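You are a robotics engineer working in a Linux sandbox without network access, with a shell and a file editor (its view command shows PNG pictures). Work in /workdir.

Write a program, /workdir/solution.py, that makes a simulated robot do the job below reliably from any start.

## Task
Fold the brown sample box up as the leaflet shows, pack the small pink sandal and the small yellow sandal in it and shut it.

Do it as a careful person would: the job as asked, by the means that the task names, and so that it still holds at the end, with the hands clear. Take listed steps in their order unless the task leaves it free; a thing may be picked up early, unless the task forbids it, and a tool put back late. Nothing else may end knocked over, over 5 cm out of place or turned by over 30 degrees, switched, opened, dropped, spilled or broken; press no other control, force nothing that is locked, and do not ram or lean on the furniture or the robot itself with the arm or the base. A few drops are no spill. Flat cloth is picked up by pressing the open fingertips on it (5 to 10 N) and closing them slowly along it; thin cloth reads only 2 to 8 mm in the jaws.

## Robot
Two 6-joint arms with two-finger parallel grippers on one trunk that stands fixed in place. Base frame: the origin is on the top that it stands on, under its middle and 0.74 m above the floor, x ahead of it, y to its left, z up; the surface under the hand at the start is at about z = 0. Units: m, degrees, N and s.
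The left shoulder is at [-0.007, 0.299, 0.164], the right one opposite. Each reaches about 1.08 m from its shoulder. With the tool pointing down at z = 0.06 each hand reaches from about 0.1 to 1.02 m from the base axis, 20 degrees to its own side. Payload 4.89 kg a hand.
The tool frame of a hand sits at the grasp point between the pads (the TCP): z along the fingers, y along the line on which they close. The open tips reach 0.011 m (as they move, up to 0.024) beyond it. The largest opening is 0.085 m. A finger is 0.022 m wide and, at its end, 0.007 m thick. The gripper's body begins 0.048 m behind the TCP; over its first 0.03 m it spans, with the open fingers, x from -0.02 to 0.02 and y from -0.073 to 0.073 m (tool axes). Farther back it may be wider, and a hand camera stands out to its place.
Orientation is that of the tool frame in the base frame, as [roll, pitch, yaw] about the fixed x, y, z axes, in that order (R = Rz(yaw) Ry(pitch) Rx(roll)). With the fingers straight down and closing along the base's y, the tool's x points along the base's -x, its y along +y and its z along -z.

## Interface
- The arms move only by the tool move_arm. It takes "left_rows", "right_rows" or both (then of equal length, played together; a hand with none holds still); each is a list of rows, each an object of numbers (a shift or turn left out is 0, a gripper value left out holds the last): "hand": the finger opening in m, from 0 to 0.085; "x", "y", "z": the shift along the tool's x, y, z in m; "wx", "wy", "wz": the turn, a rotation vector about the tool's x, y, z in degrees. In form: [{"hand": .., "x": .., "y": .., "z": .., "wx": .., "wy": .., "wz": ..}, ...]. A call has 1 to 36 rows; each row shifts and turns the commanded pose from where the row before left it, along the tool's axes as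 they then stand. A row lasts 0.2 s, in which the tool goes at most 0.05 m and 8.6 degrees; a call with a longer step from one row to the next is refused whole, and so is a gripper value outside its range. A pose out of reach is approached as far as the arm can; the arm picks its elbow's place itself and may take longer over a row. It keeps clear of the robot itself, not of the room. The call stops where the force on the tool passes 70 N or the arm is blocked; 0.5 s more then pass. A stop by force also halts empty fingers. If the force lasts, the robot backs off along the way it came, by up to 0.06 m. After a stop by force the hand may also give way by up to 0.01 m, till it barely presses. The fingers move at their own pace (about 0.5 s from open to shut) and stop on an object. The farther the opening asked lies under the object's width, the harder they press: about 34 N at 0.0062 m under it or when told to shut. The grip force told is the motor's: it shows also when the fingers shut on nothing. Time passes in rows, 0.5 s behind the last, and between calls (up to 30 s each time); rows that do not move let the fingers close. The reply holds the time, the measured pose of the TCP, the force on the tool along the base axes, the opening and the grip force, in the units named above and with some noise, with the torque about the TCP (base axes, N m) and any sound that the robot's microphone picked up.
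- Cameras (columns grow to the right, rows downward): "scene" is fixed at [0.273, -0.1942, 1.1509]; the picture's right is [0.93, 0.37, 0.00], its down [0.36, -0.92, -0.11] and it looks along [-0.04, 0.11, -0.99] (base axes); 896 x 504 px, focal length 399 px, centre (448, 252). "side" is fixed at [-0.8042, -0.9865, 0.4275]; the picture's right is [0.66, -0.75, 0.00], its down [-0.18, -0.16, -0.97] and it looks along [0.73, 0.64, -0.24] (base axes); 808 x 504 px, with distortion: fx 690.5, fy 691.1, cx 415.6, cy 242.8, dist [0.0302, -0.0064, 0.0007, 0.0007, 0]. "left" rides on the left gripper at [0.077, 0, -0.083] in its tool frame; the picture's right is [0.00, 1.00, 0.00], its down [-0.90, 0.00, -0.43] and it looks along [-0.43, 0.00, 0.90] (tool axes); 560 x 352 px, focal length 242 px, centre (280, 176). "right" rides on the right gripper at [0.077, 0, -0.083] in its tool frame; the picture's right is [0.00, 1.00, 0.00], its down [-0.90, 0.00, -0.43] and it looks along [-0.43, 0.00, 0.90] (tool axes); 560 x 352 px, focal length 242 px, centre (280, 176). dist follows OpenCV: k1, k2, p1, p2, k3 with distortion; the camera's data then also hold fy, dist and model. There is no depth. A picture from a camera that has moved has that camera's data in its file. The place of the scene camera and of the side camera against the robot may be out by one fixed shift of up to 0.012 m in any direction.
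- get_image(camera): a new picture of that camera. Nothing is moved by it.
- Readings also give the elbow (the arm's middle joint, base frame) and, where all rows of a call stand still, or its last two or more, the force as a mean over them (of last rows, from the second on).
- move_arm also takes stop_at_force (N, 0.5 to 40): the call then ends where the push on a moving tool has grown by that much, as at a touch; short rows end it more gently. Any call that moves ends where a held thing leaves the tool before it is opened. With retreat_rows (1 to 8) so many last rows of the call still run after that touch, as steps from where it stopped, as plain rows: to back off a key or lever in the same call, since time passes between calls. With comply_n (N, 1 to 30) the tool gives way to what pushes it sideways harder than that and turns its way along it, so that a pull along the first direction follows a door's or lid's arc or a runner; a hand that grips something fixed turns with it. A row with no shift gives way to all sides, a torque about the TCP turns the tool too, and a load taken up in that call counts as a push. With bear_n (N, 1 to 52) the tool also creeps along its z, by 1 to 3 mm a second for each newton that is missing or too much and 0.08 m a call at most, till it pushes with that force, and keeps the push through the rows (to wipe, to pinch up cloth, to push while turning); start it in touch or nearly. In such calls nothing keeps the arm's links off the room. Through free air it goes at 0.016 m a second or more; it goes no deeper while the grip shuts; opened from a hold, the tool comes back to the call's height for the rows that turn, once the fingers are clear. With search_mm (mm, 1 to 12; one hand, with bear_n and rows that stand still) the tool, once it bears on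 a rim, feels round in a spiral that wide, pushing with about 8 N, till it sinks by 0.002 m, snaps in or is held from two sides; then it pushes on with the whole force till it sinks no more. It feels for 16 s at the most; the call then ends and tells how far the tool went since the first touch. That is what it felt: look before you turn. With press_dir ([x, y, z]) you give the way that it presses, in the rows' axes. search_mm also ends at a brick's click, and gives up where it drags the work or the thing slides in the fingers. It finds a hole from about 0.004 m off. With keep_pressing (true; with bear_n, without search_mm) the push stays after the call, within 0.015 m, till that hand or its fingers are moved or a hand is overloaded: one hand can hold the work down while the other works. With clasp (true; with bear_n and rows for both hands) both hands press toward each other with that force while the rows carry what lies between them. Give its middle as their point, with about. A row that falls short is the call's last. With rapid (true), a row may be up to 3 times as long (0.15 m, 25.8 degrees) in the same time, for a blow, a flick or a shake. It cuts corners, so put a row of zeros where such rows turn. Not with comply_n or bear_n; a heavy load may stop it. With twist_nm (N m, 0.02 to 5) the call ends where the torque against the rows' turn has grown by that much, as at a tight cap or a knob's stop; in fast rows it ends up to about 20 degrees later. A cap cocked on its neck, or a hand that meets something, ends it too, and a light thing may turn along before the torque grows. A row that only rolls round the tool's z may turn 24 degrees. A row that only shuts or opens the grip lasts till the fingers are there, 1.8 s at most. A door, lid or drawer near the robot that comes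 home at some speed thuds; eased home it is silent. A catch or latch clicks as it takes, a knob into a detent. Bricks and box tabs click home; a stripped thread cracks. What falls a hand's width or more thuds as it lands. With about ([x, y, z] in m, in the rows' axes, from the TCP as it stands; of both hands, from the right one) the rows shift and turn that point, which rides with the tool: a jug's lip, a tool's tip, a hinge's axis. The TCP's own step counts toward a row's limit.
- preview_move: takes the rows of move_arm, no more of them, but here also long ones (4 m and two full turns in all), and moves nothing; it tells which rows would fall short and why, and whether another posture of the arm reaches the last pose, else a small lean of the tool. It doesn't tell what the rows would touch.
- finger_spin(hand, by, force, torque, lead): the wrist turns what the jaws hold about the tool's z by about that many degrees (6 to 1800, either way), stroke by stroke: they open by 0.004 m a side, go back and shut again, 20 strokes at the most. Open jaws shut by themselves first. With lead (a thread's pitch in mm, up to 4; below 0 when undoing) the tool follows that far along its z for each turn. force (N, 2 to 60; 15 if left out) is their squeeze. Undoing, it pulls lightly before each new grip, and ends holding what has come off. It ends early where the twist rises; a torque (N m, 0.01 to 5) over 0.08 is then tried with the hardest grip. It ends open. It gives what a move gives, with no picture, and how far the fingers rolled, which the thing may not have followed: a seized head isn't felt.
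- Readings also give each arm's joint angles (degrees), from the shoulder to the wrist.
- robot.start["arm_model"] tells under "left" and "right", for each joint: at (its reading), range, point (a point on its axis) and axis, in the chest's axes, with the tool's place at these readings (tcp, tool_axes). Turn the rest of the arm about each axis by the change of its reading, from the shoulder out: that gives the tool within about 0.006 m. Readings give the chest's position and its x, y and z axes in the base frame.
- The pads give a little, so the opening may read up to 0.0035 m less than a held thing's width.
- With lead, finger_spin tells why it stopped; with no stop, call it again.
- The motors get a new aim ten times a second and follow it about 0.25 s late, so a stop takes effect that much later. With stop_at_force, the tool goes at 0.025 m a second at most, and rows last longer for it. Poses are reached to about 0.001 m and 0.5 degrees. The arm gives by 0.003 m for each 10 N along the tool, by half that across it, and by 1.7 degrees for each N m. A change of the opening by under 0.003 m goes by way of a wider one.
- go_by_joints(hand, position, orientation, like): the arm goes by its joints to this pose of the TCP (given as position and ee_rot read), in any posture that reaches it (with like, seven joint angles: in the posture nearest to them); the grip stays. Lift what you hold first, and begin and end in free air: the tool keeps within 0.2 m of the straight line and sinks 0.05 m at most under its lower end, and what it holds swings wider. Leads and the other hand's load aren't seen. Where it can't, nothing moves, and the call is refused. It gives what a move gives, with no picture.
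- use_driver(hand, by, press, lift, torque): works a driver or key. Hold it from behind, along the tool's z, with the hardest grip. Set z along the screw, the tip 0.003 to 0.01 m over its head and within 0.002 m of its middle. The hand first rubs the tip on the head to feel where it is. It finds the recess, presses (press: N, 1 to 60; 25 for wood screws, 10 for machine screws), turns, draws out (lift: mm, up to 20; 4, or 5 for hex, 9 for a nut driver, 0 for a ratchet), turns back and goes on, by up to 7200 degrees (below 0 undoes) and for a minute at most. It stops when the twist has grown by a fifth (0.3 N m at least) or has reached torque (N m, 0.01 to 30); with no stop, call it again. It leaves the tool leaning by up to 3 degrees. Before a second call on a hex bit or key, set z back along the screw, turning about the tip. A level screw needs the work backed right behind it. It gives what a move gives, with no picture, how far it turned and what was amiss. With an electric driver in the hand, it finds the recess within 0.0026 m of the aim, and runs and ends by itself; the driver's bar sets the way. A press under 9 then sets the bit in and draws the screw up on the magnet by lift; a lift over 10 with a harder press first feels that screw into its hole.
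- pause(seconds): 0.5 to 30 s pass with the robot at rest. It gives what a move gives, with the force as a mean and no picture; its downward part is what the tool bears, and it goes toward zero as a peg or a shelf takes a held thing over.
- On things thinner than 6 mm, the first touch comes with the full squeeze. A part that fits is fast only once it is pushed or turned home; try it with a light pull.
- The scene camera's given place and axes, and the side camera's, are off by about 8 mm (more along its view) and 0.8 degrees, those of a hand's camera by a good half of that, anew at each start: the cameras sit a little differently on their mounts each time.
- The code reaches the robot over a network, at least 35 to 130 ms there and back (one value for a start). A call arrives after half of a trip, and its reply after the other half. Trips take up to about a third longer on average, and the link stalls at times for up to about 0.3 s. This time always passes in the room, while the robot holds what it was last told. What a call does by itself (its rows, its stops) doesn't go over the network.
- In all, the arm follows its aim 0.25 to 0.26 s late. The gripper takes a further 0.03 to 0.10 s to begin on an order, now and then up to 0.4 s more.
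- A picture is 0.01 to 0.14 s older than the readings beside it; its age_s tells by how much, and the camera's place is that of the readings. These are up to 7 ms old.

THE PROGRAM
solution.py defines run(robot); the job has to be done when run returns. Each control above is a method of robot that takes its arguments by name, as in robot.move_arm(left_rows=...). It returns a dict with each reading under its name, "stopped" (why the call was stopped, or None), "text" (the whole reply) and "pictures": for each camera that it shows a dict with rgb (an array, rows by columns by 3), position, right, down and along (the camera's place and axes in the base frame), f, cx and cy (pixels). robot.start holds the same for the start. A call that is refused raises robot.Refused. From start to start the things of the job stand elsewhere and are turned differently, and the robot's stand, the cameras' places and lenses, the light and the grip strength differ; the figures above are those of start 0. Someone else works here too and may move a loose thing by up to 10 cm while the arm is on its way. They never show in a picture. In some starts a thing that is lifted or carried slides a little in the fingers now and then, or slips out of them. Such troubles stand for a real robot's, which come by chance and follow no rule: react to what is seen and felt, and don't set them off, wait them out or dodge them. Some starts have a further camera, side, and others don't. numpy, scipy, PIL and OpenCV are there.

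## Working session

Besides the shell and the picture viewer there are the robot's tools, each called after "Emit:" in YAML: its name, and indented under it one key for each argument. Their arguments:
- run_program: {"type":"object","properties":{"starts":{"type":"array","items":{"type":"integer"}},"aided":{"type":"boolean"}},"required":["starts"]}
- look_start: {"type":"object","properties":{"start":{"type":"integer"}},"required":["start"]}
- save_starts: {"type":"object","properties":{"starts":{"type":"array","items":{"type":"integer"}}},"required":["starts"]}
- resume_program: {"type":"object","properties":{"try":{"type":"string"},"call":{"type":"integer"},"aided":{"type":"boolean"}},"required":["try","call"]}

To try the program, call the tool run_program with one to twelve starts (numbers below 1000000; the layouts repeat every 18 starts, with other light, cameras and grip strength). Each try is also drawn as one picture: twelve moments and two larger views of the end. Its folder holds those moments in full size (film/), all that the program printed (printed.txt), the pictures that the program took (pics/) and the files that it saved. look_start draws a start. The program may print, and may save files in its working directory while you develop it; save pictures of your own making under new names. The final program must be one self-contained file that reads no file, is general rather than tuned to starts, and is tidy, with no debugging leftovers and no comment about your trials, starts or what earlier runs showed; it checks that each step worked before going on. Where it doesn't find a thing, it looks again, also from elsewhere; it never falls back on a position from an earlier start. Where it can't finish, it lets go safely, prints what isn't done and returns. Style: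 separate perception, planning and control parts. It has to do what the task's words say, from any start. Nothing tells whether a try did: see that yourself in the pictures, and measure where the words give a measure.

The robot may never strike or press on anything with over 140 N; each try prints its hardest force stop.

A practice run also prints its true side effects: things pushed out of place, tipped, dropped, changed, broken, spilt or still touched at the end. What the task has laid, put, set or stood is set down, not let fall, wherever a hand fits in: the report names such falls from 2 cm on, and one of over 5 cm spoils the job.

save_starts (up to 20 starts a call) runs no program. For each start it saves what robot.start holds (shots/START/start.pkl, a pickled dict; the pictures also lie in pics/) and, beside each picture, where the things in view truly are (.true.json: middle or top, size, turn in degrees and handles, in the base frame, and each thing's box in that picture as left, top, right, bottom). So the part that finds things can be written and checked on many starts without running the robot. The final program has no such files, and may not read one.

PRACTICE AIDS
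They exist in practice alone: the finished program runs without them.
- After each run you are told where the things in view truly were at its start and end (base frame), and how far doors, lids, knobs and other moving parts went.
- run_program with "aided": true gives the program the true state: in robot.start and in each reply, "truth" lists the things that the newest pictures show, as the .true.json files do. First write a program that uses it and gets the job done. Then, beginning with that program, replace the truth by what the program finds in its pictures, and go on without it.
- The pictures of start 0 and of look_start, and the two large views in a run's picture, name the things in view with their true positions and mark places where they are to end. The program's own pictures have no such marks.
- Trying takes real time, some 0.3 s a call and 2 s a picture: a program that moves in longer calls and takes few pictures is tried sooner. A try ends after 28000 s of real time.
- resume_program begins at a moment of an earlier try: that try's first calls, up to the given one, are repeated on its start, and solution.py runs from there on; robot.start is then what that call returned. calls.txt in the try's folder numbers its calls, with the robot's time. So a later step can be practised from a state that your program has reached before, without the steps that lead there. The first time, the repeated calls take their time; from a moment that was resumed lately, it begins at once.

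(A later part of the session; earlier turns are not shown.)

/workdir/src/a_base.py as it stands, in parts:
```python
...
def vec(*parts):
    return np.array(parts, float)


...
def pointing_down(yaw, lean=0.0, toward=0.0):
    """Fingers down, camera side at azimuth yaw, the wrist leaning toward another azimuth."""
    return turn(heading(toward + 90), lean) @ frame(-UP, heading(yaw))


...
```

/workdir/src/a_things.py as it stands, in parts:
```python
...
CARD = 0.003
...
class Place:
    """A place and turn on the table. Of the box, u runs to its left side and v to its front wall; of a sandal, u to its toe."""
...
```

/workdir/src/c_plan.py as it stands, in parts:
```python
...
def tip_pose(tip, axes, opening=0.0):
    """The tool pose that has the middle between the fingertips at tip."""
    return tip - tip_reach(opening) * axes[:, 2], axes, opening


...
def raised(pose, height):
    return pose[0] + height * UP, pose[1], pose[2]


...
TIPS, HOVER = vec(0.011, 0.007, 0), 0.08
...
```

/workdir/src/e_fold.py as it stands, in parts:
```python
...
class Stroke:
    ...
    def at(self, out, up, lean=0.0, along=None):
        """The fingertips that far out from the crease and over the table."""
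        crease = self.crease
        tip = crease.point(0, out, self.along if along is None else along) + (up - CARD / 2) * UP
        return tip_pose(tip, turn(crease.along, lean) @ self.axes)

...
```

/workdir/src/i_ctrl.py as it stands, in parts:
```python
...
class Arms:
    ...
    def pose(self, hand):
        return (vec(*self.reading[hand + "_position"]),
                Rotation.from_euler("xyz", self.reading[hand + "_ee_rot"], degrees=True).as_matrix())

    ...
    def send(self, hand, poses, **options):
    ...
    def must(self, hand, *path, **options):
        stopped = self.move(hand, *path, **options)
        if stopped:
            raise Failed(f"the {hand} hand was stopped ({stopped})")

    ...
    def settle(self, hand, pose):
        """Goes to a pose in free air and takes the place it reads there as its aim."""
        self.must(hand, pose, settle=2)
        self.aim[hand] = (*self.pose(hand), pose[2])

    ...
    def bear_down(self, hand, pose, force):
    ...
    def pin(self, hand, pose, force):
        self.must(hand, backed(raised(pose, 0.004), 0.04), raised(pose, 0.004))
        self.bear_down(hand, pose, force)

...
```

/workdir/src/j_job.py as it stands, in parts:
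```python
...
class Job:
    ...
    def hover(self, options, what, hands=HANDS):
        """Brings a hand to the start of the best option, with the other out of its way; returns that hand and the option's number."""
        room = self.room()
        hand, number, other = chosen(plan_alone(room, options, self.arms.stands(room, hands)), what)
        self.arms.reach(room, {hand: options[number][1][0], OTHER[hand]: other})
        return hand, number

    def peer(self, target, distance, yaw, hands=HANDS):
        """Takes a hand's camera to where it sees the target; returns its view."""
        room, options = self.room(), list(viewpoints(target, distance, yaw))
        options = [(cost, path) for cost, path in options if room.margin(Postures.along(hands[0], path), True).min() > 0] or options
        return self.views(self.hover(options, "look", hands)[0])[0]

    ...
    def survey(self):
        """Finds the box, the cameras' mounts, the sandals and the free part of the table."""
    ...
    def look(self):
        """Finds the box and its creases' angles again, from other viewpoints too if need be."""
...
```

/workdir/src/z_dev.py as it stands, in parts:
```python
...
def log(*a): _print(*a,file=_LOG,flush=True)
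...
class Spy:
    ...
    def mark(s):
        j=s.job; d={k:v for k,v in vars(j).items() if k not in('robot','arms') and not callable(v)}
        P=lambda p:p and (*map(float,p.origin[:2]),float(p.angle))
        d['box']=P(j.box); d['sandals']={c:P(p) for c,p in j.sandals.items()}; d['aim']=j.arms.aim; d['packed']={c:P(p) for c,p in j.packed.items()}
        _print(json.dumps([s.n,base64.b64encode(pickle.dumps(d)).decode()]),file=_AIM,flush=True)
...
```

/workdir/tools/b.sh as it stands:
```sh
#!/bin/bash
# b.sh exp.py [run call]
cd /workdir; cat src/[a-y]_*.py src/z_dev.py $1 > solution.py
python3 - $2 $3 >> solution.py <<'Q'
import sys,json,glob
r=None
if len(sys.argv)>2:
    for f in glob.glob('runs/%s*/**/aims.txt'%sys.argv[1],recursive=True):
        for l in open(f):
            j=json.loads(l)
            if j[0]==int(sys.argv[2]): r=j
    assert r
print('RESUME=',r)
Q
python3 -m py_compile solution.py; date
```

View /workdir/v/a.png

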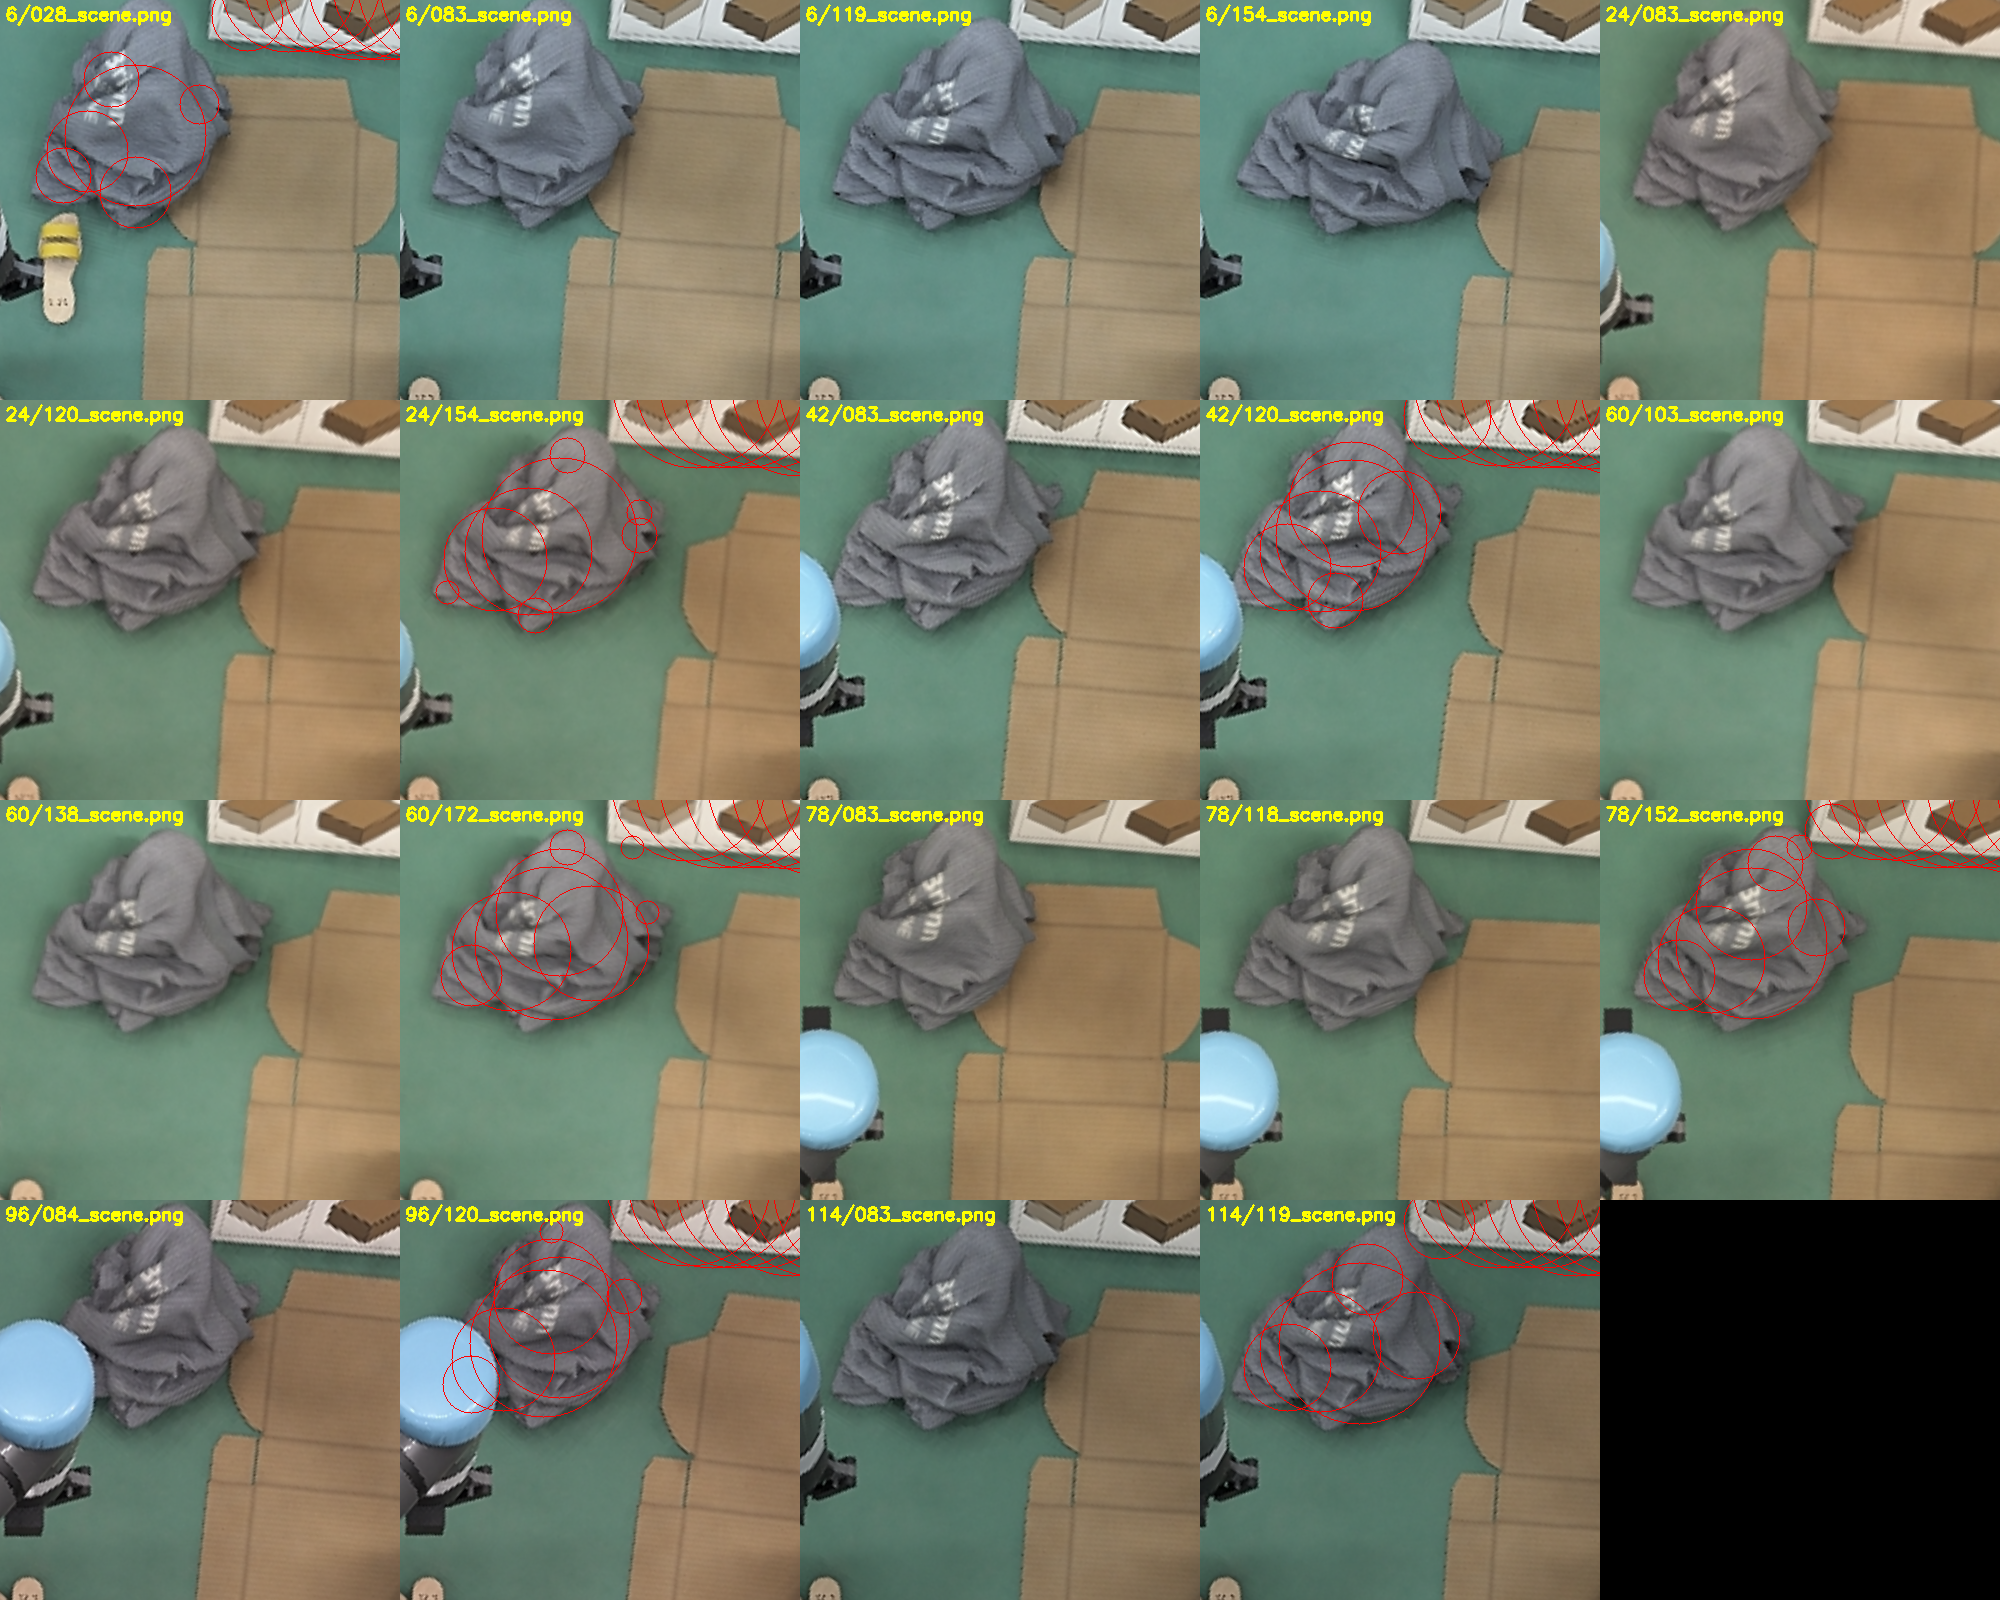

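```bash
cd /workdir && cat > exp/pull.py <<'E'
def main(spy,job):
    import random,os
    job.survey(); arms=job.arms; b=job.box
    V={'swing_back':((0,-0.08),0.08,24,(0.0,-0.035,-33),1.15),
       'swing_back2':((0,-0.08),0.08,24,(-0.04,-0.02,-30),1.15),
       'diag':((-0.04,-0.06),0.0,14,(-0.1,-0.07,0),1.3)}
    name=random.choice(['swing_back','swing_back','swing_back2','swing_back2','diag'])
    (u,v),w,N,(dx,dy,da),gain=V[name]
    log('VARIANT',name,os.getcwd())
    opts=[]
    for yaw in (0,180):
      for lean,to in [(0,0)]:
        path=[tip_pose(Place(b.origin[0]+s*dx,b.origin[1]+s*dy,b.angle+s*da).at(u,v,CARD),pointing_down(b.angle+yaw+s*da),w) for s in np.linspace(0,gain,21)]
        opts.append((0,[raised(path[0],HOVER)]+path))
    hand,n=job.hover(opts,'slide'); path=opts[n][1][1:]
    spy.mark()
    arms.pin(hand,path[0],N)
    dz=arms.aim[hand][0][2]-path[0][0][2]
    rest=[raised(p,dz) for p in path[1:]+path[-1:]*2]
    for _ in range(3):
        st,done=arms.send(hand,rest,bear_n=N)
        if not spy.r and 0 or not arms.reading['stopped']: break
        rest=rest[done-1:]
        arms.must(hand,raised(rest[0],0.006)); arms.bear_down(hand,raised(rest[0],-dz),N)
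    arms.aim[hand]=(*arms.pose(hand),w)
    arms.settle(hand,raised(arms.aim[hand],0.12))
    job.box=Place(b.origin[0]+dx,b.origin[1]+dy,b.angle+da); job.look()
    log('CORNERS',spy.T['grey t-shirt'])
    job.peer(vec(0.4,-0.13,0),0.3,90)
E
tools/b.sh exp/pull.py
```

```text
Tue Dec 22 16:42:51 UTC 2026
```

Emit:
run_program:
  starts: [6,24,42,60,78,96]
  aided: true

```text
start 6: the program ran to its end; ended at 44 s after 23 calls; force stops 0; side effects: none; picture: runs/098_start6/film.png
truly, at the start (base frame, m): brown sample box middle [0.142, -0.188, 0.002], turned -92.0 degrees; small pink sandal middle [0.073, 0.209, 0.015], turned -63.0 degrees; brown sample box inside top [0.144, -0.188, 0.003], turned -92.0 degrees; small yellow sandal middle [0.262, 0.076, 0.015], turned -1.0 degrees; box leaflet middle [0.627, -0.326, 0.133], turned -95.0 degrees; grey t-shirt middle [0.43, -0.019, 0.048]; brown sample box right lid wing middle [0.368, -0.315, 0.003], turned to -0.0 degrees (shut 90.0, open 0.0); brown sample box lid flap middle [0.474, -0.198, 0.005], turned to -0.0 degrees (shut 90.0, open 0.0); brown sample box left lid wing middle [0.376, -0.075, 0.003], turned to 0.0 degrees (shut 90.0, open 0.0); brown sample box lid middle [0.368, -0.195, 0.003], turned to 0.3 degrees (shut 90.0, open 0.0); jewel stud middle [0.438, 0.234, 0.022], turned 0.0 degrees; brown sample box right back ear middle [0.25, -0.322, 0.002], turned to 0.0 degrees (shut 90.0, open 0.0); folded teal t-shirt middle [0.467, -0.724, 0.029], turned -89.0 degrees; low glitter strap middle [0.524, 0.302, 0.025], turned 0.0 degrees; tall silver strap middle [0.47, 0.302, 0.034], turned 0.0 degrees; folded teal t-shirt middle [0.484, -0.719, 0.009], turned -91.0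 degrees
truly, at the end (base frame, m): brown sample box middle [0.142, -0.188, 0.002], turned -92.0 degrees; small pink sandal middle [0.073, 0.209, 0.015], turned -63.0 degrees; brown sample box inside top [0.144, -0.188, 0.003], turned -92.0 degrees; small yellow sandal middle [0.262, 0.076, 0.015], turned -1.0 degrees; bent shank middle [0.257, 0.212, 0.035], turned 0.0 degrees; right footbed middle [0.311, 0.294, 0.033], turned 0.0 degrees; brown sample box left side middle [0.146, -0.057, 0.002], turned to -0.0 degrees (shut 90.0, open 0.0); brown sample box left back ear middle [0.259, -0.061, 0.002], turned to -0.0 degrees (shut 90.0, open 0.0); brown sample box left front ear middle [0.034, -0.053, 0.002], turned to -0.0 degrees (shut 90.0, open 0.0); grey t-shirt middle [0.43, -0.019, 0.048]; right slotted sole middle [0.311, 0.405, 0.033], turned 0.0 degrees; brown sample box left lid wing middle [0.376, -0.075, 0.003], turned to 0.0 degrees (shut 90.0, open 0.0); tall silver strap middle [0.47, 0.302, 0.034], turned 0.0 degrees; brown sample box back wall middle [0.258, -0.191, 0.002], turned to 0.5 degrees (shut 90.0, open 0.0); brown sample box front wall middle [0.026, -0.184, 0.002], turned to -0.0 degrees (shut 90.0, open 0.0); brown sample box wall top middle [-0.006, -0.183, 0.002], turned to 0.0 degrees (shut 90.0, open 0.0)
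truly, parts that move: brown sample box right lid wing turns from 90 (shut) to 0 (open) degrees: -0 at the start, -0 to -0 on the way, -0 at the end; brown sample box lid flap turns from 90 (shut) to 0 (open) degrees: -0 at the start, -0 to -0 on the way, -0 at the end; brown sample box left lid wing turns from 90 (shut) to 0 (open) degrees: 0 at the start, 0 to 0 on the way, 0 at the end; brown sample box lid turns from 90 (shut) to 0 (open) degrees: 0.3 at the start, 0.3 to 0.3 on the way, 0.3 at the end; brown sample box right back ear turns from 90 (shut) to 0 (open) degrees: 0 at the start, 0 to 0 on the way, 0 at the end; brown sample box front wall turns from 90 (shut) to 0 (open) degrees: -0 at the start, -0 to -0 on the way, -0 at the end; brown sample box left side turns from 90 (shut) to 0 (open) degrees: -0 at the start, -0 to -0 on the way, -0 at the end; brown sample box left front ear turns from 90 (shut) to 0 (open) degrees: -0 at the start, -0 to -0 on the way, -0 at the end

start 24: the program ran to its end; ended at 66 s after 38 calls; force stops 0; side effects: none; picture: runs/098_start24/film.png
truly, at the start (base frame, m): brown sample box middle [0.142, -0.188, 0.002], turned -92.0 degrees; small pink sandal middle [0.073, 0.209, 0.015], turned -63.0 degrees; brown sample box inside top [0.144, -0.188, 0.003], turned -92.0 degrees; small yellow sandal middle [0.262, 0.076, 0.015], turned -1.0 degrees; grey t-shirt middle [0.43, -0.019, 0.048]; brown sample box left lid wing middle [0.376, -0.075, 0.003], turned to 0.0 degrees (shut 90.0, open 0.0); jewel stud middle [0.438, 0.234, 0.022], turned 0.0 degrees; box leaflet middle [0.627, -0.326, 0.133], turned -95.0 degrees; brown sample box lid flap middle [0.474, -0.198, 0.005],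 turned to -0.0 degrees (shut 90.0, open 0.0); low glitter strap middle [0.524, 0.302, 0.025], turned 0.0 degrees; tall silver strap middle [0.47, 0.302, 0.034], turned 0.0 degrees; folded teal t-shirt middle [0.467, -0.724, 0.029], turned -89.0 degrees; folded teal t-shirt middle [0.484, -0.719, 0.009], turned -91.0 degrees; brown sample box lid middle [0.368, -0.195, 0.003], turned to 0.3 degrees (shut 90.0, open 0.0); brown sample box left back ear middle [0.259, -0.061, 0.002], turned to -0.0 degrees (shut 90.0, open 0.0); bent shank middle [0.257, 0.212, 0.035], turned 0.0 degrees
truly, at the end (base frame, m): brown sample box middle [0.115, -0.224, 0.002], turned -94.0 degrees; small pink sandal middle [0.073, 0.209, 0.015], turned -63.0 degrees; brown sample box inside top [0.117, -0.225, 0.003], turned -94.0 degrees; small yellow sandal middle [0.262, 0.076, 0.015], turned -1.0 degrees; grey t-shirt middle [0.423, -0.029, 0.046]; brown sample box left lid wing middle [0.353, -0.121, 0.003], turned to 1.3 degrees (shut 90.0, open 0.0); brown sample box lid flap middle [0.447, -0.247, 0.004], turned to 0.8 degrees (shut 90.0, open 0.0); brown sample box lid middle [0.341, -0.24, 0.002], turned to 0.5 degrees (shut 90.0, open 0.0); brown sample box left back ear middle [0.236, -0.102, 0.002], turned to 0.2 degrees (shut 90.0, open 0.0); brown sample box back wall middle [0.231, -0.232, 0.002], turned to 0.1 degrees (shut 90.0, open 0.0); brown sample box right lid wing middle [0.336, -0.36, 0.002], turned to -0.0 degrees (shut 90.0, open 0.0); box leaflet middle [0.627, -0.326, 0.133], turned -95.0 degrees; brown sample box left side middle [0.124, -0.094, 0.002], turned to 0.3 degrees (shut 90.0, open 0.0); brown sample box right back ear middle [0.219, -0.362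, 0.002], turned to 0.5 degrees (shut 90.0, open 0.0); bent shank middle [0.257, 0.212, 0.035], turned 0.0 degrees; brown sample box right side middle [0.106, -0.355, 0.002], turned to 0.2 degrees (shut 90.0, open 0.0)
truly, parts that move: brown sample box left lid wing turns from 90 (shut) to 0 (open) degrees: 0 at the start, 0 to 1.3 on the way, 1.3 at the end; brown sample box lid flap turns from 90 (shut) to 0 (open) degrees: -0 at the start, -0 to 0.8 on the way, 0.8 at the end; brown sample box lid turns from 90 (shut) to 0 (open) degrees: 0.3 at the start, 0.3 to 1.1 on the way, 0.5 at the end; brown sample box left back ear turns from 90 (shut) to 0 (open) degrees: -0 at the start, -0 to 0.2 on the way, 0.2 at the end; brown sample box front wall turns from 90 (shut) to 0 (open) degrees: -0 at the start, -0 to 0.2 on the way, 0.1 at the end; brown sample box wall top turns from 90 (shut) to 0 (open) degrees: 0 at the start, 0 to 0 on the way, 0 at the end; brown sample box left side turns from 90 (shut) to 0 (open) degrees: -0 at the start, -0 to 0.3 on the way, 0.3 at the end; brown sample box left front ear turns from 90 (shut) to 0 (open) degrees: -0 at the start, -0 to -0 on the way, -0 at the end

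start 42: the program ran to its end; ended at 65 s after 37 calls; force stops 0; side effects: none; picture: runs/098_start42/film.png
truly, at the start (base frame, m): brown sample box middle [0.142, -0.188, 0.002], turned -92.0 degrees; small pink sandal middle [0.073, 0.209, 0.015], turned -63.0 degrees; brown sample box inside top [0.144, -0.188, 0.003], turned -92.0 degrees; small yellow sandal middle [0.262, 0.076, 0.015], turned -1.0 degrees; box leaflet middle [0.627, -0.326, 0.133], turned -95.0 degrees; grey t-shirt middle [0.43, -0.019, 0.048]; folded teal t-shirt middle [0.467, -0.724, 0.029], turned -89.0 degrees; brown sample box right lid wing middle [0.368, -0.315, 0.003], turned to -0.0 degrees (shut 90.0, open 0.0); folded teal t-shirt middle [0.484, -0.719, 0.009], turned -91.0 degrees; brown sample box left lid wing middle [0.376, -0.075, 0.003], turned to 0.0 degrees (shut 90.0, open 0.0); brown sample box lid flap middle [0.474, -0.198, 0.005], turned to -0.0 degrees (shut 90.0, open 0.0); jewel stud middle [0.438, 0.234, 0.022], turned 0.0 degrees; brown sample box lid middle [0.368, -0.195, 0.003], turned to 0.3 degrees (shut 90.0, open 0.0); low glitter strap middle [0.524, 0.302, 0.025], turned 0.0 degrees; tall silver strap middle [0.47, 0.302, 0.034], turned 0.0 degrees; brown sample box right back ear middle [0.25, -0.322, 0.002], turned to 0.0 degrees (shut 90.0, open 0.0)
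truly, at the end (base frame, m): brown sample box middle [0.115, -0.223, 0.002], turned -93.0 degrees; small pink sandal middle [0.073, 0.209, 0.015], turned -63.0 degrees; brown sample box inside top [0.117, -0.223, 0.003], turned -93.0 degrees; small yellow sandal middle [0.262, 0.076, 0.015], turned -1.0 degrees; grey t-shirt middle [0.418, -0.037, 0.047]; brown sample box left lid wing middle [0.35, -0.114, 0.004], turned to 1.3 degrees (shut 90.0, open 0.0); brown sample box lid flap middle [0.447, -0.238, 0.006], turned to -0.0 degrees (shut 90.0, open 0.0); brown sample box lid middle [0.341, -0.233, 0.004], turned to 1.1 degrees (shut 90.0, open 0.0); brown sample box left back ear middle [0.233, -0.098, 0.002], turned to 0.3 degrees (shut 90.0, open 0.0); brown sample box back wall middle [0.231, -0.228, 0.002], turned to 0.2 degrees (shut 90.0, open 0.0); brown sample box right lid wing middle [0.339, -0.353, 0.004], turned to -0.0 degrees (shut 90.0, open 0.0); box leaflet middle [0.627, -0.326, 0.133], turned -95.0 degrees; brown sample box right back ear middle [0.222, -0.359, 0.002], turned to 0.3 degrees (shut 90.0, open 0.0); brown sample box left side middle [0.121, -0.093, 0.002], turned to 0.3 degrees (shut 90.0, open 0.0); brown sample box right side middle [0.109, -0.354, 0.002], turned to 0.3 degrees (shut 90.0, open 0.0); bent shank middle [0.257, 0.212, 0.035], turned 0.0 degrees
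truly, parts that move: brown sample box right lid wing turns from 90 (shut) to 0 (open) degrees: -0 at the start, -0 to -0 on the way, -0 at the end; brown sample box left lid wing turns from 90 (shut) to 0 (open) degrees: 0 at the start, 0 to 1.3 on the way, 1.3 at the end; brown sample box lid flap turns from 90 (shut) to 0 (open) degrees: -0 at the start, -0 to -0 on the way, -0 at the end; brown sample box lid turns from 90 (shut) to 0 (open) degrees: 0.3 at the start, 0.3 to 1.3 on the way, 1.1 at the end; brown sample box right back ear turns from 90 (shut) to 0 (open) degrees: 0 at the start, 0 to 0.3 on the way, 0.3 at the end; brown sample box front wall turns from 90 (shut) to 0 (open) degrees: -0 at the start, -0 to 0.2 on the way, 0.1 at the end; brown sample box left side turns from 90 (shut) to 0 (open) degrees: -0 at the start, -0 to 0.3 on the way, 0.3 at the end; brown sample box wall top turns from 90 (shut) to 0 (open) degrees: 0 at the start, 0 to 0 on the way, -0 at the end

start 60: the program ran to its end; ended at 62 s after 36 calls; force stops 0; side effects: none; picture: runs/098_start60/film.png
truly, at the start (base frame, m): brown sample box middle [0.142, -0.188, 0.002], turned -92.0 degrees; small pink sandal middle [0.073, 0.209, 0.015], turned -63.0 degrees; brown sample box inside top [0.144, -0.188, 0.003], turned -92.0 degrees; small yellow sandal middle [0.262, 0.076, 0.015], turned -1.0 degrees; grey t-shirt middle [0.43, -0.019, 0.048]; jewel stud middle [0.438, 0.234, 0.022], turned 0.0 degrees; box leaflet middle [0.627, -0.326, 0.133], turned -95.0 degrees; folded teal t-shirt middle [0.467, -0.724, 0.029], turned -89.0 degrees; low glitter strap middle [0.524, 0.302, 0.025], turned 0.0 degrees; tall silver strap middle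 [0.47, 0.302, 0.034], turned 0.0 degrees; brown sample box left lid wing middle [0.376, -0.075, 0.003], turned to 0.0 degrees (shut 90.0, open 0.0); folded teal t-shirt middle [0.484, -0.719, 0.009], turned -91.0 degrees; brown sample box lid flap middle [0.474, -0.198, 0.005], turned to -0.0 degrees (shut 90.0, open 0.0); brown sample box right lid wing middle [0.368, -0.315, 0.003], turned to -0.0 degrees (shut 90.0, open 0.0); padded heel pin middle [0.498, 0.386, 0.033], turned 0.0 degrees; bent shank middle [0.257, 0.212, 0.035], turned 0.0 degrees
truly, at the end (base frame, m): brown sample box middle [0.14, -0.229, 0.002], turned -94.0 degrees; small pink sandal middle [0.073, 0.209, 0.015], turned -63.0 degrees; brown sample box inside top [0.142, -0.229, 0.003], turned -94.0 degrees; small yellow sandal middle [0.262, 0.076, 0.015], turned -1.0 degrees; grey t-shirt middle [0.429, -0.024, 0.046]; brown sample box left lid wing middle [0.378, -0.127, 0.003], turned to 1.1 degrees (shut 90.0, open 0.0); brown sample box lid middle [0.366, -0.246, 0.003], turned to 0.7 degrees (shut 90.0, open 0.0); brown sample box lid flap middle [0.471, -0.255, 0.004], turned to 0.3 degrees (shut 90.0, open 0.0); brown sample box left back ear middle [0.262, -0.108, 0.002], turned to 0.2 degrees (shut 90.0, open 0.0); brown sample box back wall middle [0.256, -0.238, 0.002], turned to 0.0 degrees (shut 90.0, open 0.0); brown sample box right lid wing middle [0.36, -0.366, 0.003], turned to -0.0 degrees (shut 90.0, open 0.0); box leaflet middle [0.627, -0.326, 0.133], turned -95.0 degrees; brown sample box left side middle [0.15, -0.099, 0.002], turned to 0.3 degrees (shut 90.0, open 0.0); brown sample box right back ear middle [0.242, -0.368, 0.002], turned to 0.2 degrees (shut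 90.0, open 0.0); brown sample box right side middle [0.13, -0.359, 0.002], turned to 0.2 degrees (shut 90.0, open 0.0); bent shank middle [0.257, 0.212, 0.035], turned 0.0 degrees
truly, parts that move: brown sample box left lid wing turns from 90 (shut) to 0 (open) degrees: 0 at the start, 0 to 1.1 on the way, 1.1 at the end; brown sample box lid flap turns from 90 (shut) to 0 (open) degrees: -0 at the start, -0 to 0.3 on the way, 0.3 at the end; brown sample box right lid wing turns from 90 (shut) to 0 (open) degrees: -0 at the start, -0 to -0 on the way, -0 at the end; brown sample box front wall turns from 90 (shut) to 0 (open) degrees: -0 at the start, -0 to -0 on the way, 0 at the end; brown sample box left side turns from 90 (shut) to 0 (open) degrees: -0 at the start, -0 to 0.3 on the way, 0.3 at the end; brown sample box back wall turns from 90 (shut) to 0 (open) degrees: 0.5 at the start, 0 to 0.5 on the way, 0 at the end; brown sample box wall top turns from 90 (shut) to 0 (open) degrees: 0 at the start, 0 to 0 on the way, -0 at the end; brown sample box left front ear turns from 90 (shut) to 0 (open) degrees: -0 at the start, -0 to -0 on the way, 0 at the end

start 78: the program ran to its end; ended at 65 s after 38 calls; force stops 0; side effects: none; picture: runs/098_start78/film.png
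truly, at the start (base frame, m): brown sample box middle [0.142, -0.188, 0.002], turned -92.0 degrees; small pink sandal middle [0.073, 0.209, 0.015], turned -63.0 degrees; brown sample box inside top [0.144, -0.188, 0.003], turned -92.0 degrees; small yellow sandal middle [0.262, 0.076, 0.015], turned -1.0 degrees; box leaflet middle [0.627, -0.326, 0.133], turned -95.0 degrees; brown sample box right lid wing middle [0.368, -0.315, 0.003], turned to -0.0 degrees (shut 90.0, open 0.0); grey t-shirt middle [0.43, -0.019, 0.048]; low glitter strap middle [0.524, 0.302, 0.025], turned 0.0 degrees; brown sample box lid flap middle [0.474, -0.198, 0.005], turned to -0.0 degrees (shut 90.0, open 0.0); brown sample box right back ear middle [0.25, -0.322, 0.002], turned to 0.0 degrees (shut 90.0, open 0.0); jewel stud middle [0.438, 0.234, 0.022], turned 0.0 degrees; brown sample box lid middle [0.368, -0.195, 0.003], turned to 0.3 degrees (shut 90.0, open 0.0); tall silver strap middle [0.47, 0.302, 0.034], turned 0.0 degrees; brown sample box left lid wing middle [0.376, -0.075, 0.003], turned to 0.0 degrees (shut 90.0, open 0.0); brown sample box back wall middle [0.258, -0.191, 0.002], turned to 0.5 degrees (shut 90.0, open 0.0); padded heel pin middle [0.498, 0.386, 0.033], turned 0.0 degrees
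truly, at the end (base frame, m): brown sample box middle [0.143, -0.231, 0.002], turned -94.0 degrees; small pink sandal middle [0.073, 0.209, 0.015], turned -63.0 degrees; brown sample box inside top [0.144, -0.231, 0.003], turned -94.0 degrees; small yellow sandal middle [0.262, 0.076, 0.015], turned -1.0 degrees; grey t-shirt middle [0.429, -0.024, 0.046]; brown sample box left lid wing middle [0.38, -0.127, 0.003], turned to 1.4 degrees (shut 90.0, open 0.0); brown sample box lid middle [0.368, -0.246, 0.002], turned to 0.3 degrees (shut 90.0, open 0.0); brown sample box lid flap middle [0.474, -0.253, 0.003], turned to -0.0 degrees (shut 90.0, open 0.0); brown sample box left back ear middle [0.264, -0.108, 0.002], turned to 0.3 degrees (shut 90.0, open 0.0); brown sample box back wall middle [0.258, -0.239, 0.002], turned to 0.0 degrees (shut 90.0, open 0.0); brown sample box right lid wing middle [0.364, -0.366, 0.002], turned to -0.0 degrees (shut 90.0, open 0.0); box leaflet middle [0.627, -0.326, 0.133], turned -95.0 degrees; brown sample box left side middle [0.152, -0.1, 0.002], turned to 0.3 degrees (shut 90.0, open 0.0); brown sample box right back ear middle [0.246, -0.369, 0.002], turned to 0.5 degrees (shut 90.0, open 0.0); brown sample box right side middle [0.134, -0.361, 0.002], turned to 0.4 degrees (shut 90.0, open 0.0); bent shank middle [0.257, 0.212, 0.035], turned 0.0 degrees
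truly, parts that move: brown sample box right lid wing turns from 90 (shut) to 0 (open) degrees: -0 at the start, -0 to -0 on the way, -0 at the end; brown sample box lid flap turns from 90 (shut) to 0 (open) degrees: -0 at the start, -0 to -0 on the way, -0 at the end; brown sample box right back ear turns from 90 (shut) to 0 (open) degrees: 0 at the start, 0 to 0.5 on the way, 0.5 at the end; brown sample box lid turns from 90 (shut) to 0 (open) degrees: 0.3 at the start, 0.3 to 1 on the way, 0.3 at the end; brown sample box left lid wing turns from 90 (shut) to 0 (open) degrees: 0 at the start, 0 to 1.4 on the way, 1.4 at the end; brown sample box back wall turns from 90 (shut) to 0 (open) degrees: 0.5 at the start, -0 to 0.5 on the way, 0 at the end; brown sample box front wall turns from 90 (shut) to 0 (open) degrees: -0 at the start, -0 to -0 on the way, 0 at the end; brown sample box left side turns from 90 (shut) to 0 (open) degrees: -0 at the start, -0 to 0.3 on the way, 0.3 at the end

start 96: the program ran to its end; ended at 61 s after 36 calls; force stops 0; side effects: none; picture: runs/098_start96/film.png
truly, at the start (base frame, m): brown sample box middle [0.142, -0.188, 0.002], turned -92.0 degrees; small pink sandal middle [0.073, 0.209, 0.015], turned -63.0 degrees; brown sample box inside top [0.144, -0.188, 0.003], turned -92.0 degrees; small yellow sandal middle [0.262, 0.076, 0.015], turned -1.0 degrees; box leaflet middle [0.627, -0.326, 0.133], turned -95.0 degrees; grey t-shirt middle [0.43, -0.019, 0.048]; brown sample box right lid wing middle [0.368, -0.315, 0.003], turned to -0.0 degrees (shut 90.0, open 0.0); brown sample box lid flap middle [0.474, -0.198, 0.005], turned to -0.0 degrees (shut 90.0, open 0.0); brown sample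 box lid middle [0.368, -0.195, 0.003], turned to 0.3 degrees (shut 90.0, open 0.0); brown sample box left lid wing middle [0.376, -0.075, 0.003], turned to 0.0 degrees (shut 90.0, open 0.0); jewel stud middle [0.438, 0.234, 0.022], turned 0.0 degrees; brown sample box right back ear middle [0.25, -0.322, 0.002], turned to 0.0 degrees (shut 90.0, open 0.0); low glitter strap middle [0.524, 0.302, 0.025], turned 0.0 degrees; tall silver strap middle [0.47, 0.302, 0.034], turned 0.0 degrees; brown sample box back wall middle [0.258, -0.191, 0.002], turned to 0.5 degrees (shut 90.0, open 0.0); folded teal t-shirt middle [0.467, -0.724, 0.029], turned -89.0 degrees
truly, at the end (base frame, m): brown sample box middle [0.142, -0.23, 0.002], turned -94.0 degrees; small pink sandal middle [0.073, 0.209, 0.015], turned -63.0 degrees; brown sample box inside top [0.144, -0.23, 0.003], turned -94.0 degrees; small yellow sandal middle [0.262, 0.076, 0.015], turned -1.0 degrees; grey t-shirt middle [0.429, -0.024, 0.046]; brown sample box left lid wing middle [0.379, -0.126, 0.003], turned to 1.6 degrees (shut 90.0, open 0.0); brown sample box lid middle [0.368, -0.246, 0.002], turned to 0.5 degrees (shut 90.0, open 0.0); brown sample box lid flap middle [0.473, -0.253, 0.003], turned to 0.1 degrees (shut 90.0, open 0.0); brown sample box left back ear middle [0.263, -0.108, 0.002], turned to 0.2 degrees (shut 90.0, open 0.0); brown sample box back wall middle [0.257, -0.238, 0.002], turned to 0.0 degrees (shut 90.0, open 0.0); brown sample box right lid wing middle [0.363, -0.365, 0.002], turned to -0.0 degrees (shut 90.0, open 0.0); box leaflet middle [0.627, -0.326, 0.133], turned -95.0 degrees; brown sample box left side middle [0.151, -0.1, 0.002], turned to 0.3 degrees (shut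 90.0, open 0.0); brown sample box right back ear middle [0.246, -0.368, 0.002], turned to 0.6 degrees (shut 90.0, open 0.0); brown sample box right side middle [0.133, -0.361, 0.002], turned to 0.3 degrees (shut 90.0, open 0.0); bent shank middle [0.257, 0.212, 0.035], turned 0.0 degrees
truly, parts that move: brown sample box right lid wing turns from 90 (shut) to 0 (open) degrees: -0 at the start, -0 to -0 on the way, -0 at the end; brown sample box lid flap turns from 90 (shut) to 0 (open) degrees: -0 at the start, -0 to 0.1 on the way, 0.1 at the end; brown sample box lid turns from 90 (shut) to 0 (open) degrees: 0.3 at the start, 0.3 to 1 on the way, 0.5 at the end; brown sample box left lid wing turns from 90 (shut) to 0 (open) degrees: 0 at the start, 0 to 1.6 on the way, 1.6 at the end; brown sample box right back ear turns from 90 (shut) to 0 (open) degrees: 0 at the start, 0 to 0.6 on the way, 0.6 at the end; brown sample box back wall turns from 90 (shut) to 0 (open) degrees: 0.5 at the start, 0 to 0.5 on the way, 0 at the end; brown sample box front wall turns from 90 (shut) to 0 (open) degrees: -0 at the start, -0 to -0 on the way, 0 at the end; brown sample box left side turns from 90 (shut) to 0 (open) degrees: -0 at the start, -0 to 0.3 on the way, 0.3 at the end
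```

```bash
cd /workdir && for s in 6 24 42 60 78 96; do echo == $s; sed -n '/VARIANT/,$p' runs/098_start$s/log.txt | grep -v "reach\| pin " | sed "s/{'name': 'grey t-shirt', //; s/, 'top_z.*//" | cut -c1-170; done
```

```text
== 6
VARIANT diag /workdir/runs/098_start6
EXC Failed('no room to slide') [('run', 2048), ('main', 2065), ('hover', 1625), ('chosen', 1589)]
END #23 t44 16:43:48  shirt=430,-20
== 24
VARIANT swing_back2 /workdir/runs/098_start24
 #28 main l 22 [-70 -23 -12] F [ 9 -2 25] w88.0 [-40  25] -2   SLOW42
 #29 main l 5 [-69 -22  13] F [1 0 0] w82.8 [-39  26] -2    stopped in row 3 (left hand): the held thing left the tool; the commanded pose is now the measured one
 #30 main r 1 [-467  351  350] F [0 1 0] w0.0 [-39  26] -2   
 #31 main l 5 [-70 -21  45] F [1 0 0] w80.6 [-38  26] -2    stopped in row 3 (left hand): the held thing left the tool; the commanded pose is now the measured one
 #32 main r 1 [-466  351  350] F [0 0 0] w0.0 [-38  26] -2   
 #33 main l 4 [-70 -22 106] F [-1  0  0] w80.6 [-38  26] -2   
FIT #36 t62 (115,-224,86.1) [0.3 -0.4 -6.0] 141 1 [0.9 0.7 0.3]   0.6s
CORNERS 'centre': [0.43, -0.019, 0.048], 'corners': [[0.31, -0.011, 0.013], [0.485, -0.132, 0.001], [0.541, 0.015, 0.002], [0.35, 0.108, 0.018]]
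END #38 t66 16:44:53 lf=1 llw=1 shirt=424,-28
== 42
VARIANT swing_back2 /workdir/runs/098_start42
 #29 main l 22 [-69 -23 -12] F [11 -3 28] w88.2 [-38  26] -1   SLOW44
 #30 main l 5 [-70 -19  12] F [ 0 -1  0] w82.9 [-37  26] -1    stopped in row 3 (left hand): the held thing left the tool; the commanded pose is now the measured one
 #31 main r 1 [-464  353  349] F [0 0 0] w0.0 [-37  26] -1   
 #32 main l 5 [-70 -23 106] F [ 1 -1  0] w80.1 [-37  26] -1   
FIT #35 t61 (115,-223,87.3) [0.3 -0.1 -5.0] 148 1 [0.7 0.7 0.3]   0.4s
CORNERS 'centre': [0.43, -0.019, 0.048], 'corners': [[0.31, -0.011, 0.013], [0.485, -0.132, 0.001], [0.541, 0.015, 0.002], [0.35, 0.108, 0.018]]
END #37 t64 16:44:56 lid=1 llw=1 shirt=418,-36
== 60
VARIANT swing_back /workdir/runs/098_start60
 #28 main l 22 [-90 -67 -12] F [ 8 -3 23] w88.0 [-41   0] -3  llw=1 SLOW41
 #29 main l 5 [-91 -67  21] F [0 0 0] w80.6 [-41   0] -2    stopped in row 3 (left hand): the held thing left the tool; the commanded pose is now the measured one
 #30 main r 1 [-461  353  350] F [-1 -1  0] w0.1 [-41   0] -2   
 #31 main l 5 [-89 -67 105] F [0 0 0] w80.5 [-41   0] -2   
FIT #34 t59 (140,-229,85.6) [-0.5 -0.4 -7.0] 168 12 [0.7 0.6 0.2]   0.4s
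CORNERS 'centre': [0.43, -0.019, 0.048], 'corners': [[0.31, -0.011, 0.013], [0.485, -0.132, 0.001], [0.541, 0.015, 0.002], [0.35, 0.108, 0.018]]
END #36 t62 16:44:54 llw=1 shirt=428,-24
== 78
VARIANT swing_back /workdir/runs/098_start78
 #28 main l 22 [-89 -65 -11] F [ 9 -1 25] w86.3 [-44  -3] -2  llw=1 SLOW45
 #29 main l 5 [-90 -63   9] F [1 0 6] w88.2 [-43  -3] -2    stopped in row 3 (left hand): the held thing left the tool; the commanded pose is now the measured one
 #30 main r 1 [-464  351  349] F [ 0  0 -1] w0.1 [-43  -2] -2   
 #31 main l 5 [-90 -64  35] F [0 1 0] w80.9 [-43  -3] -2    stopped in row 3 (left hand): the held thing left the tool; the commanded pose is now the measured one
 #32 main r 1 [-464  352  349] F [1 1 0] w0.1 [-43  -3] -2   
 #33 main l 4 [-89 -65 107] F [-1 -1  0] w80.3 [-43  -3] -2   
FIT #36 t62 (143,-231,86.1) [-0.5 0.3 -6.9] 172 6 [0.7 0.6 0.2]   0.4s
CORNERS 'centre': [0.43, -0.019, 0.048], 'corners': [[0.31, -0.011, 0.013], [0.485, -0.132, 0.001], [0.541, 0.015, 0.002], [0.35, 0.108, 0.018]]
END #38 t65 16:44:49 llw=1 shirt=428,-24
== 96
VARIANT swing_back /workdir/runs/098_start96
 #28 main l 22 [-88 -67 -12] F [ 7 -5 22] w88.1 [-43  -1] -2  llw=2 SLOW40
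 #29 main l 5 [-90 -66  12] F [0 0 3] w82.9 [-42  -1] -2    stopped in row 3 (left hand): the held thing left the tool; the commanded pose is now the measured one
 #30 main r 1 [-464  352  348] F [-1  0  0] w0.0 [-42  -1] -2   
 #31 main l 5 [-86 -66 107] F [-1  0 -1] w79.9 [-42  -1] -2   
FIT #34 t58 (143,-231,86.0) [-0.6 -0.9 -6.8] 145 3 [0.7 0.6 0.2]   0.8s
CORNERS 'centre': [0.43, -0.019, 0.048], 'corners': [[0.31, -0.011, 0.013], [0.485, -0.132, 0.001], [0.541, 0.015, 0.002], [0.35, 0.108, 0.018]]
END #36 t61 16:44:43 llw=2 shirt=428,-24
```

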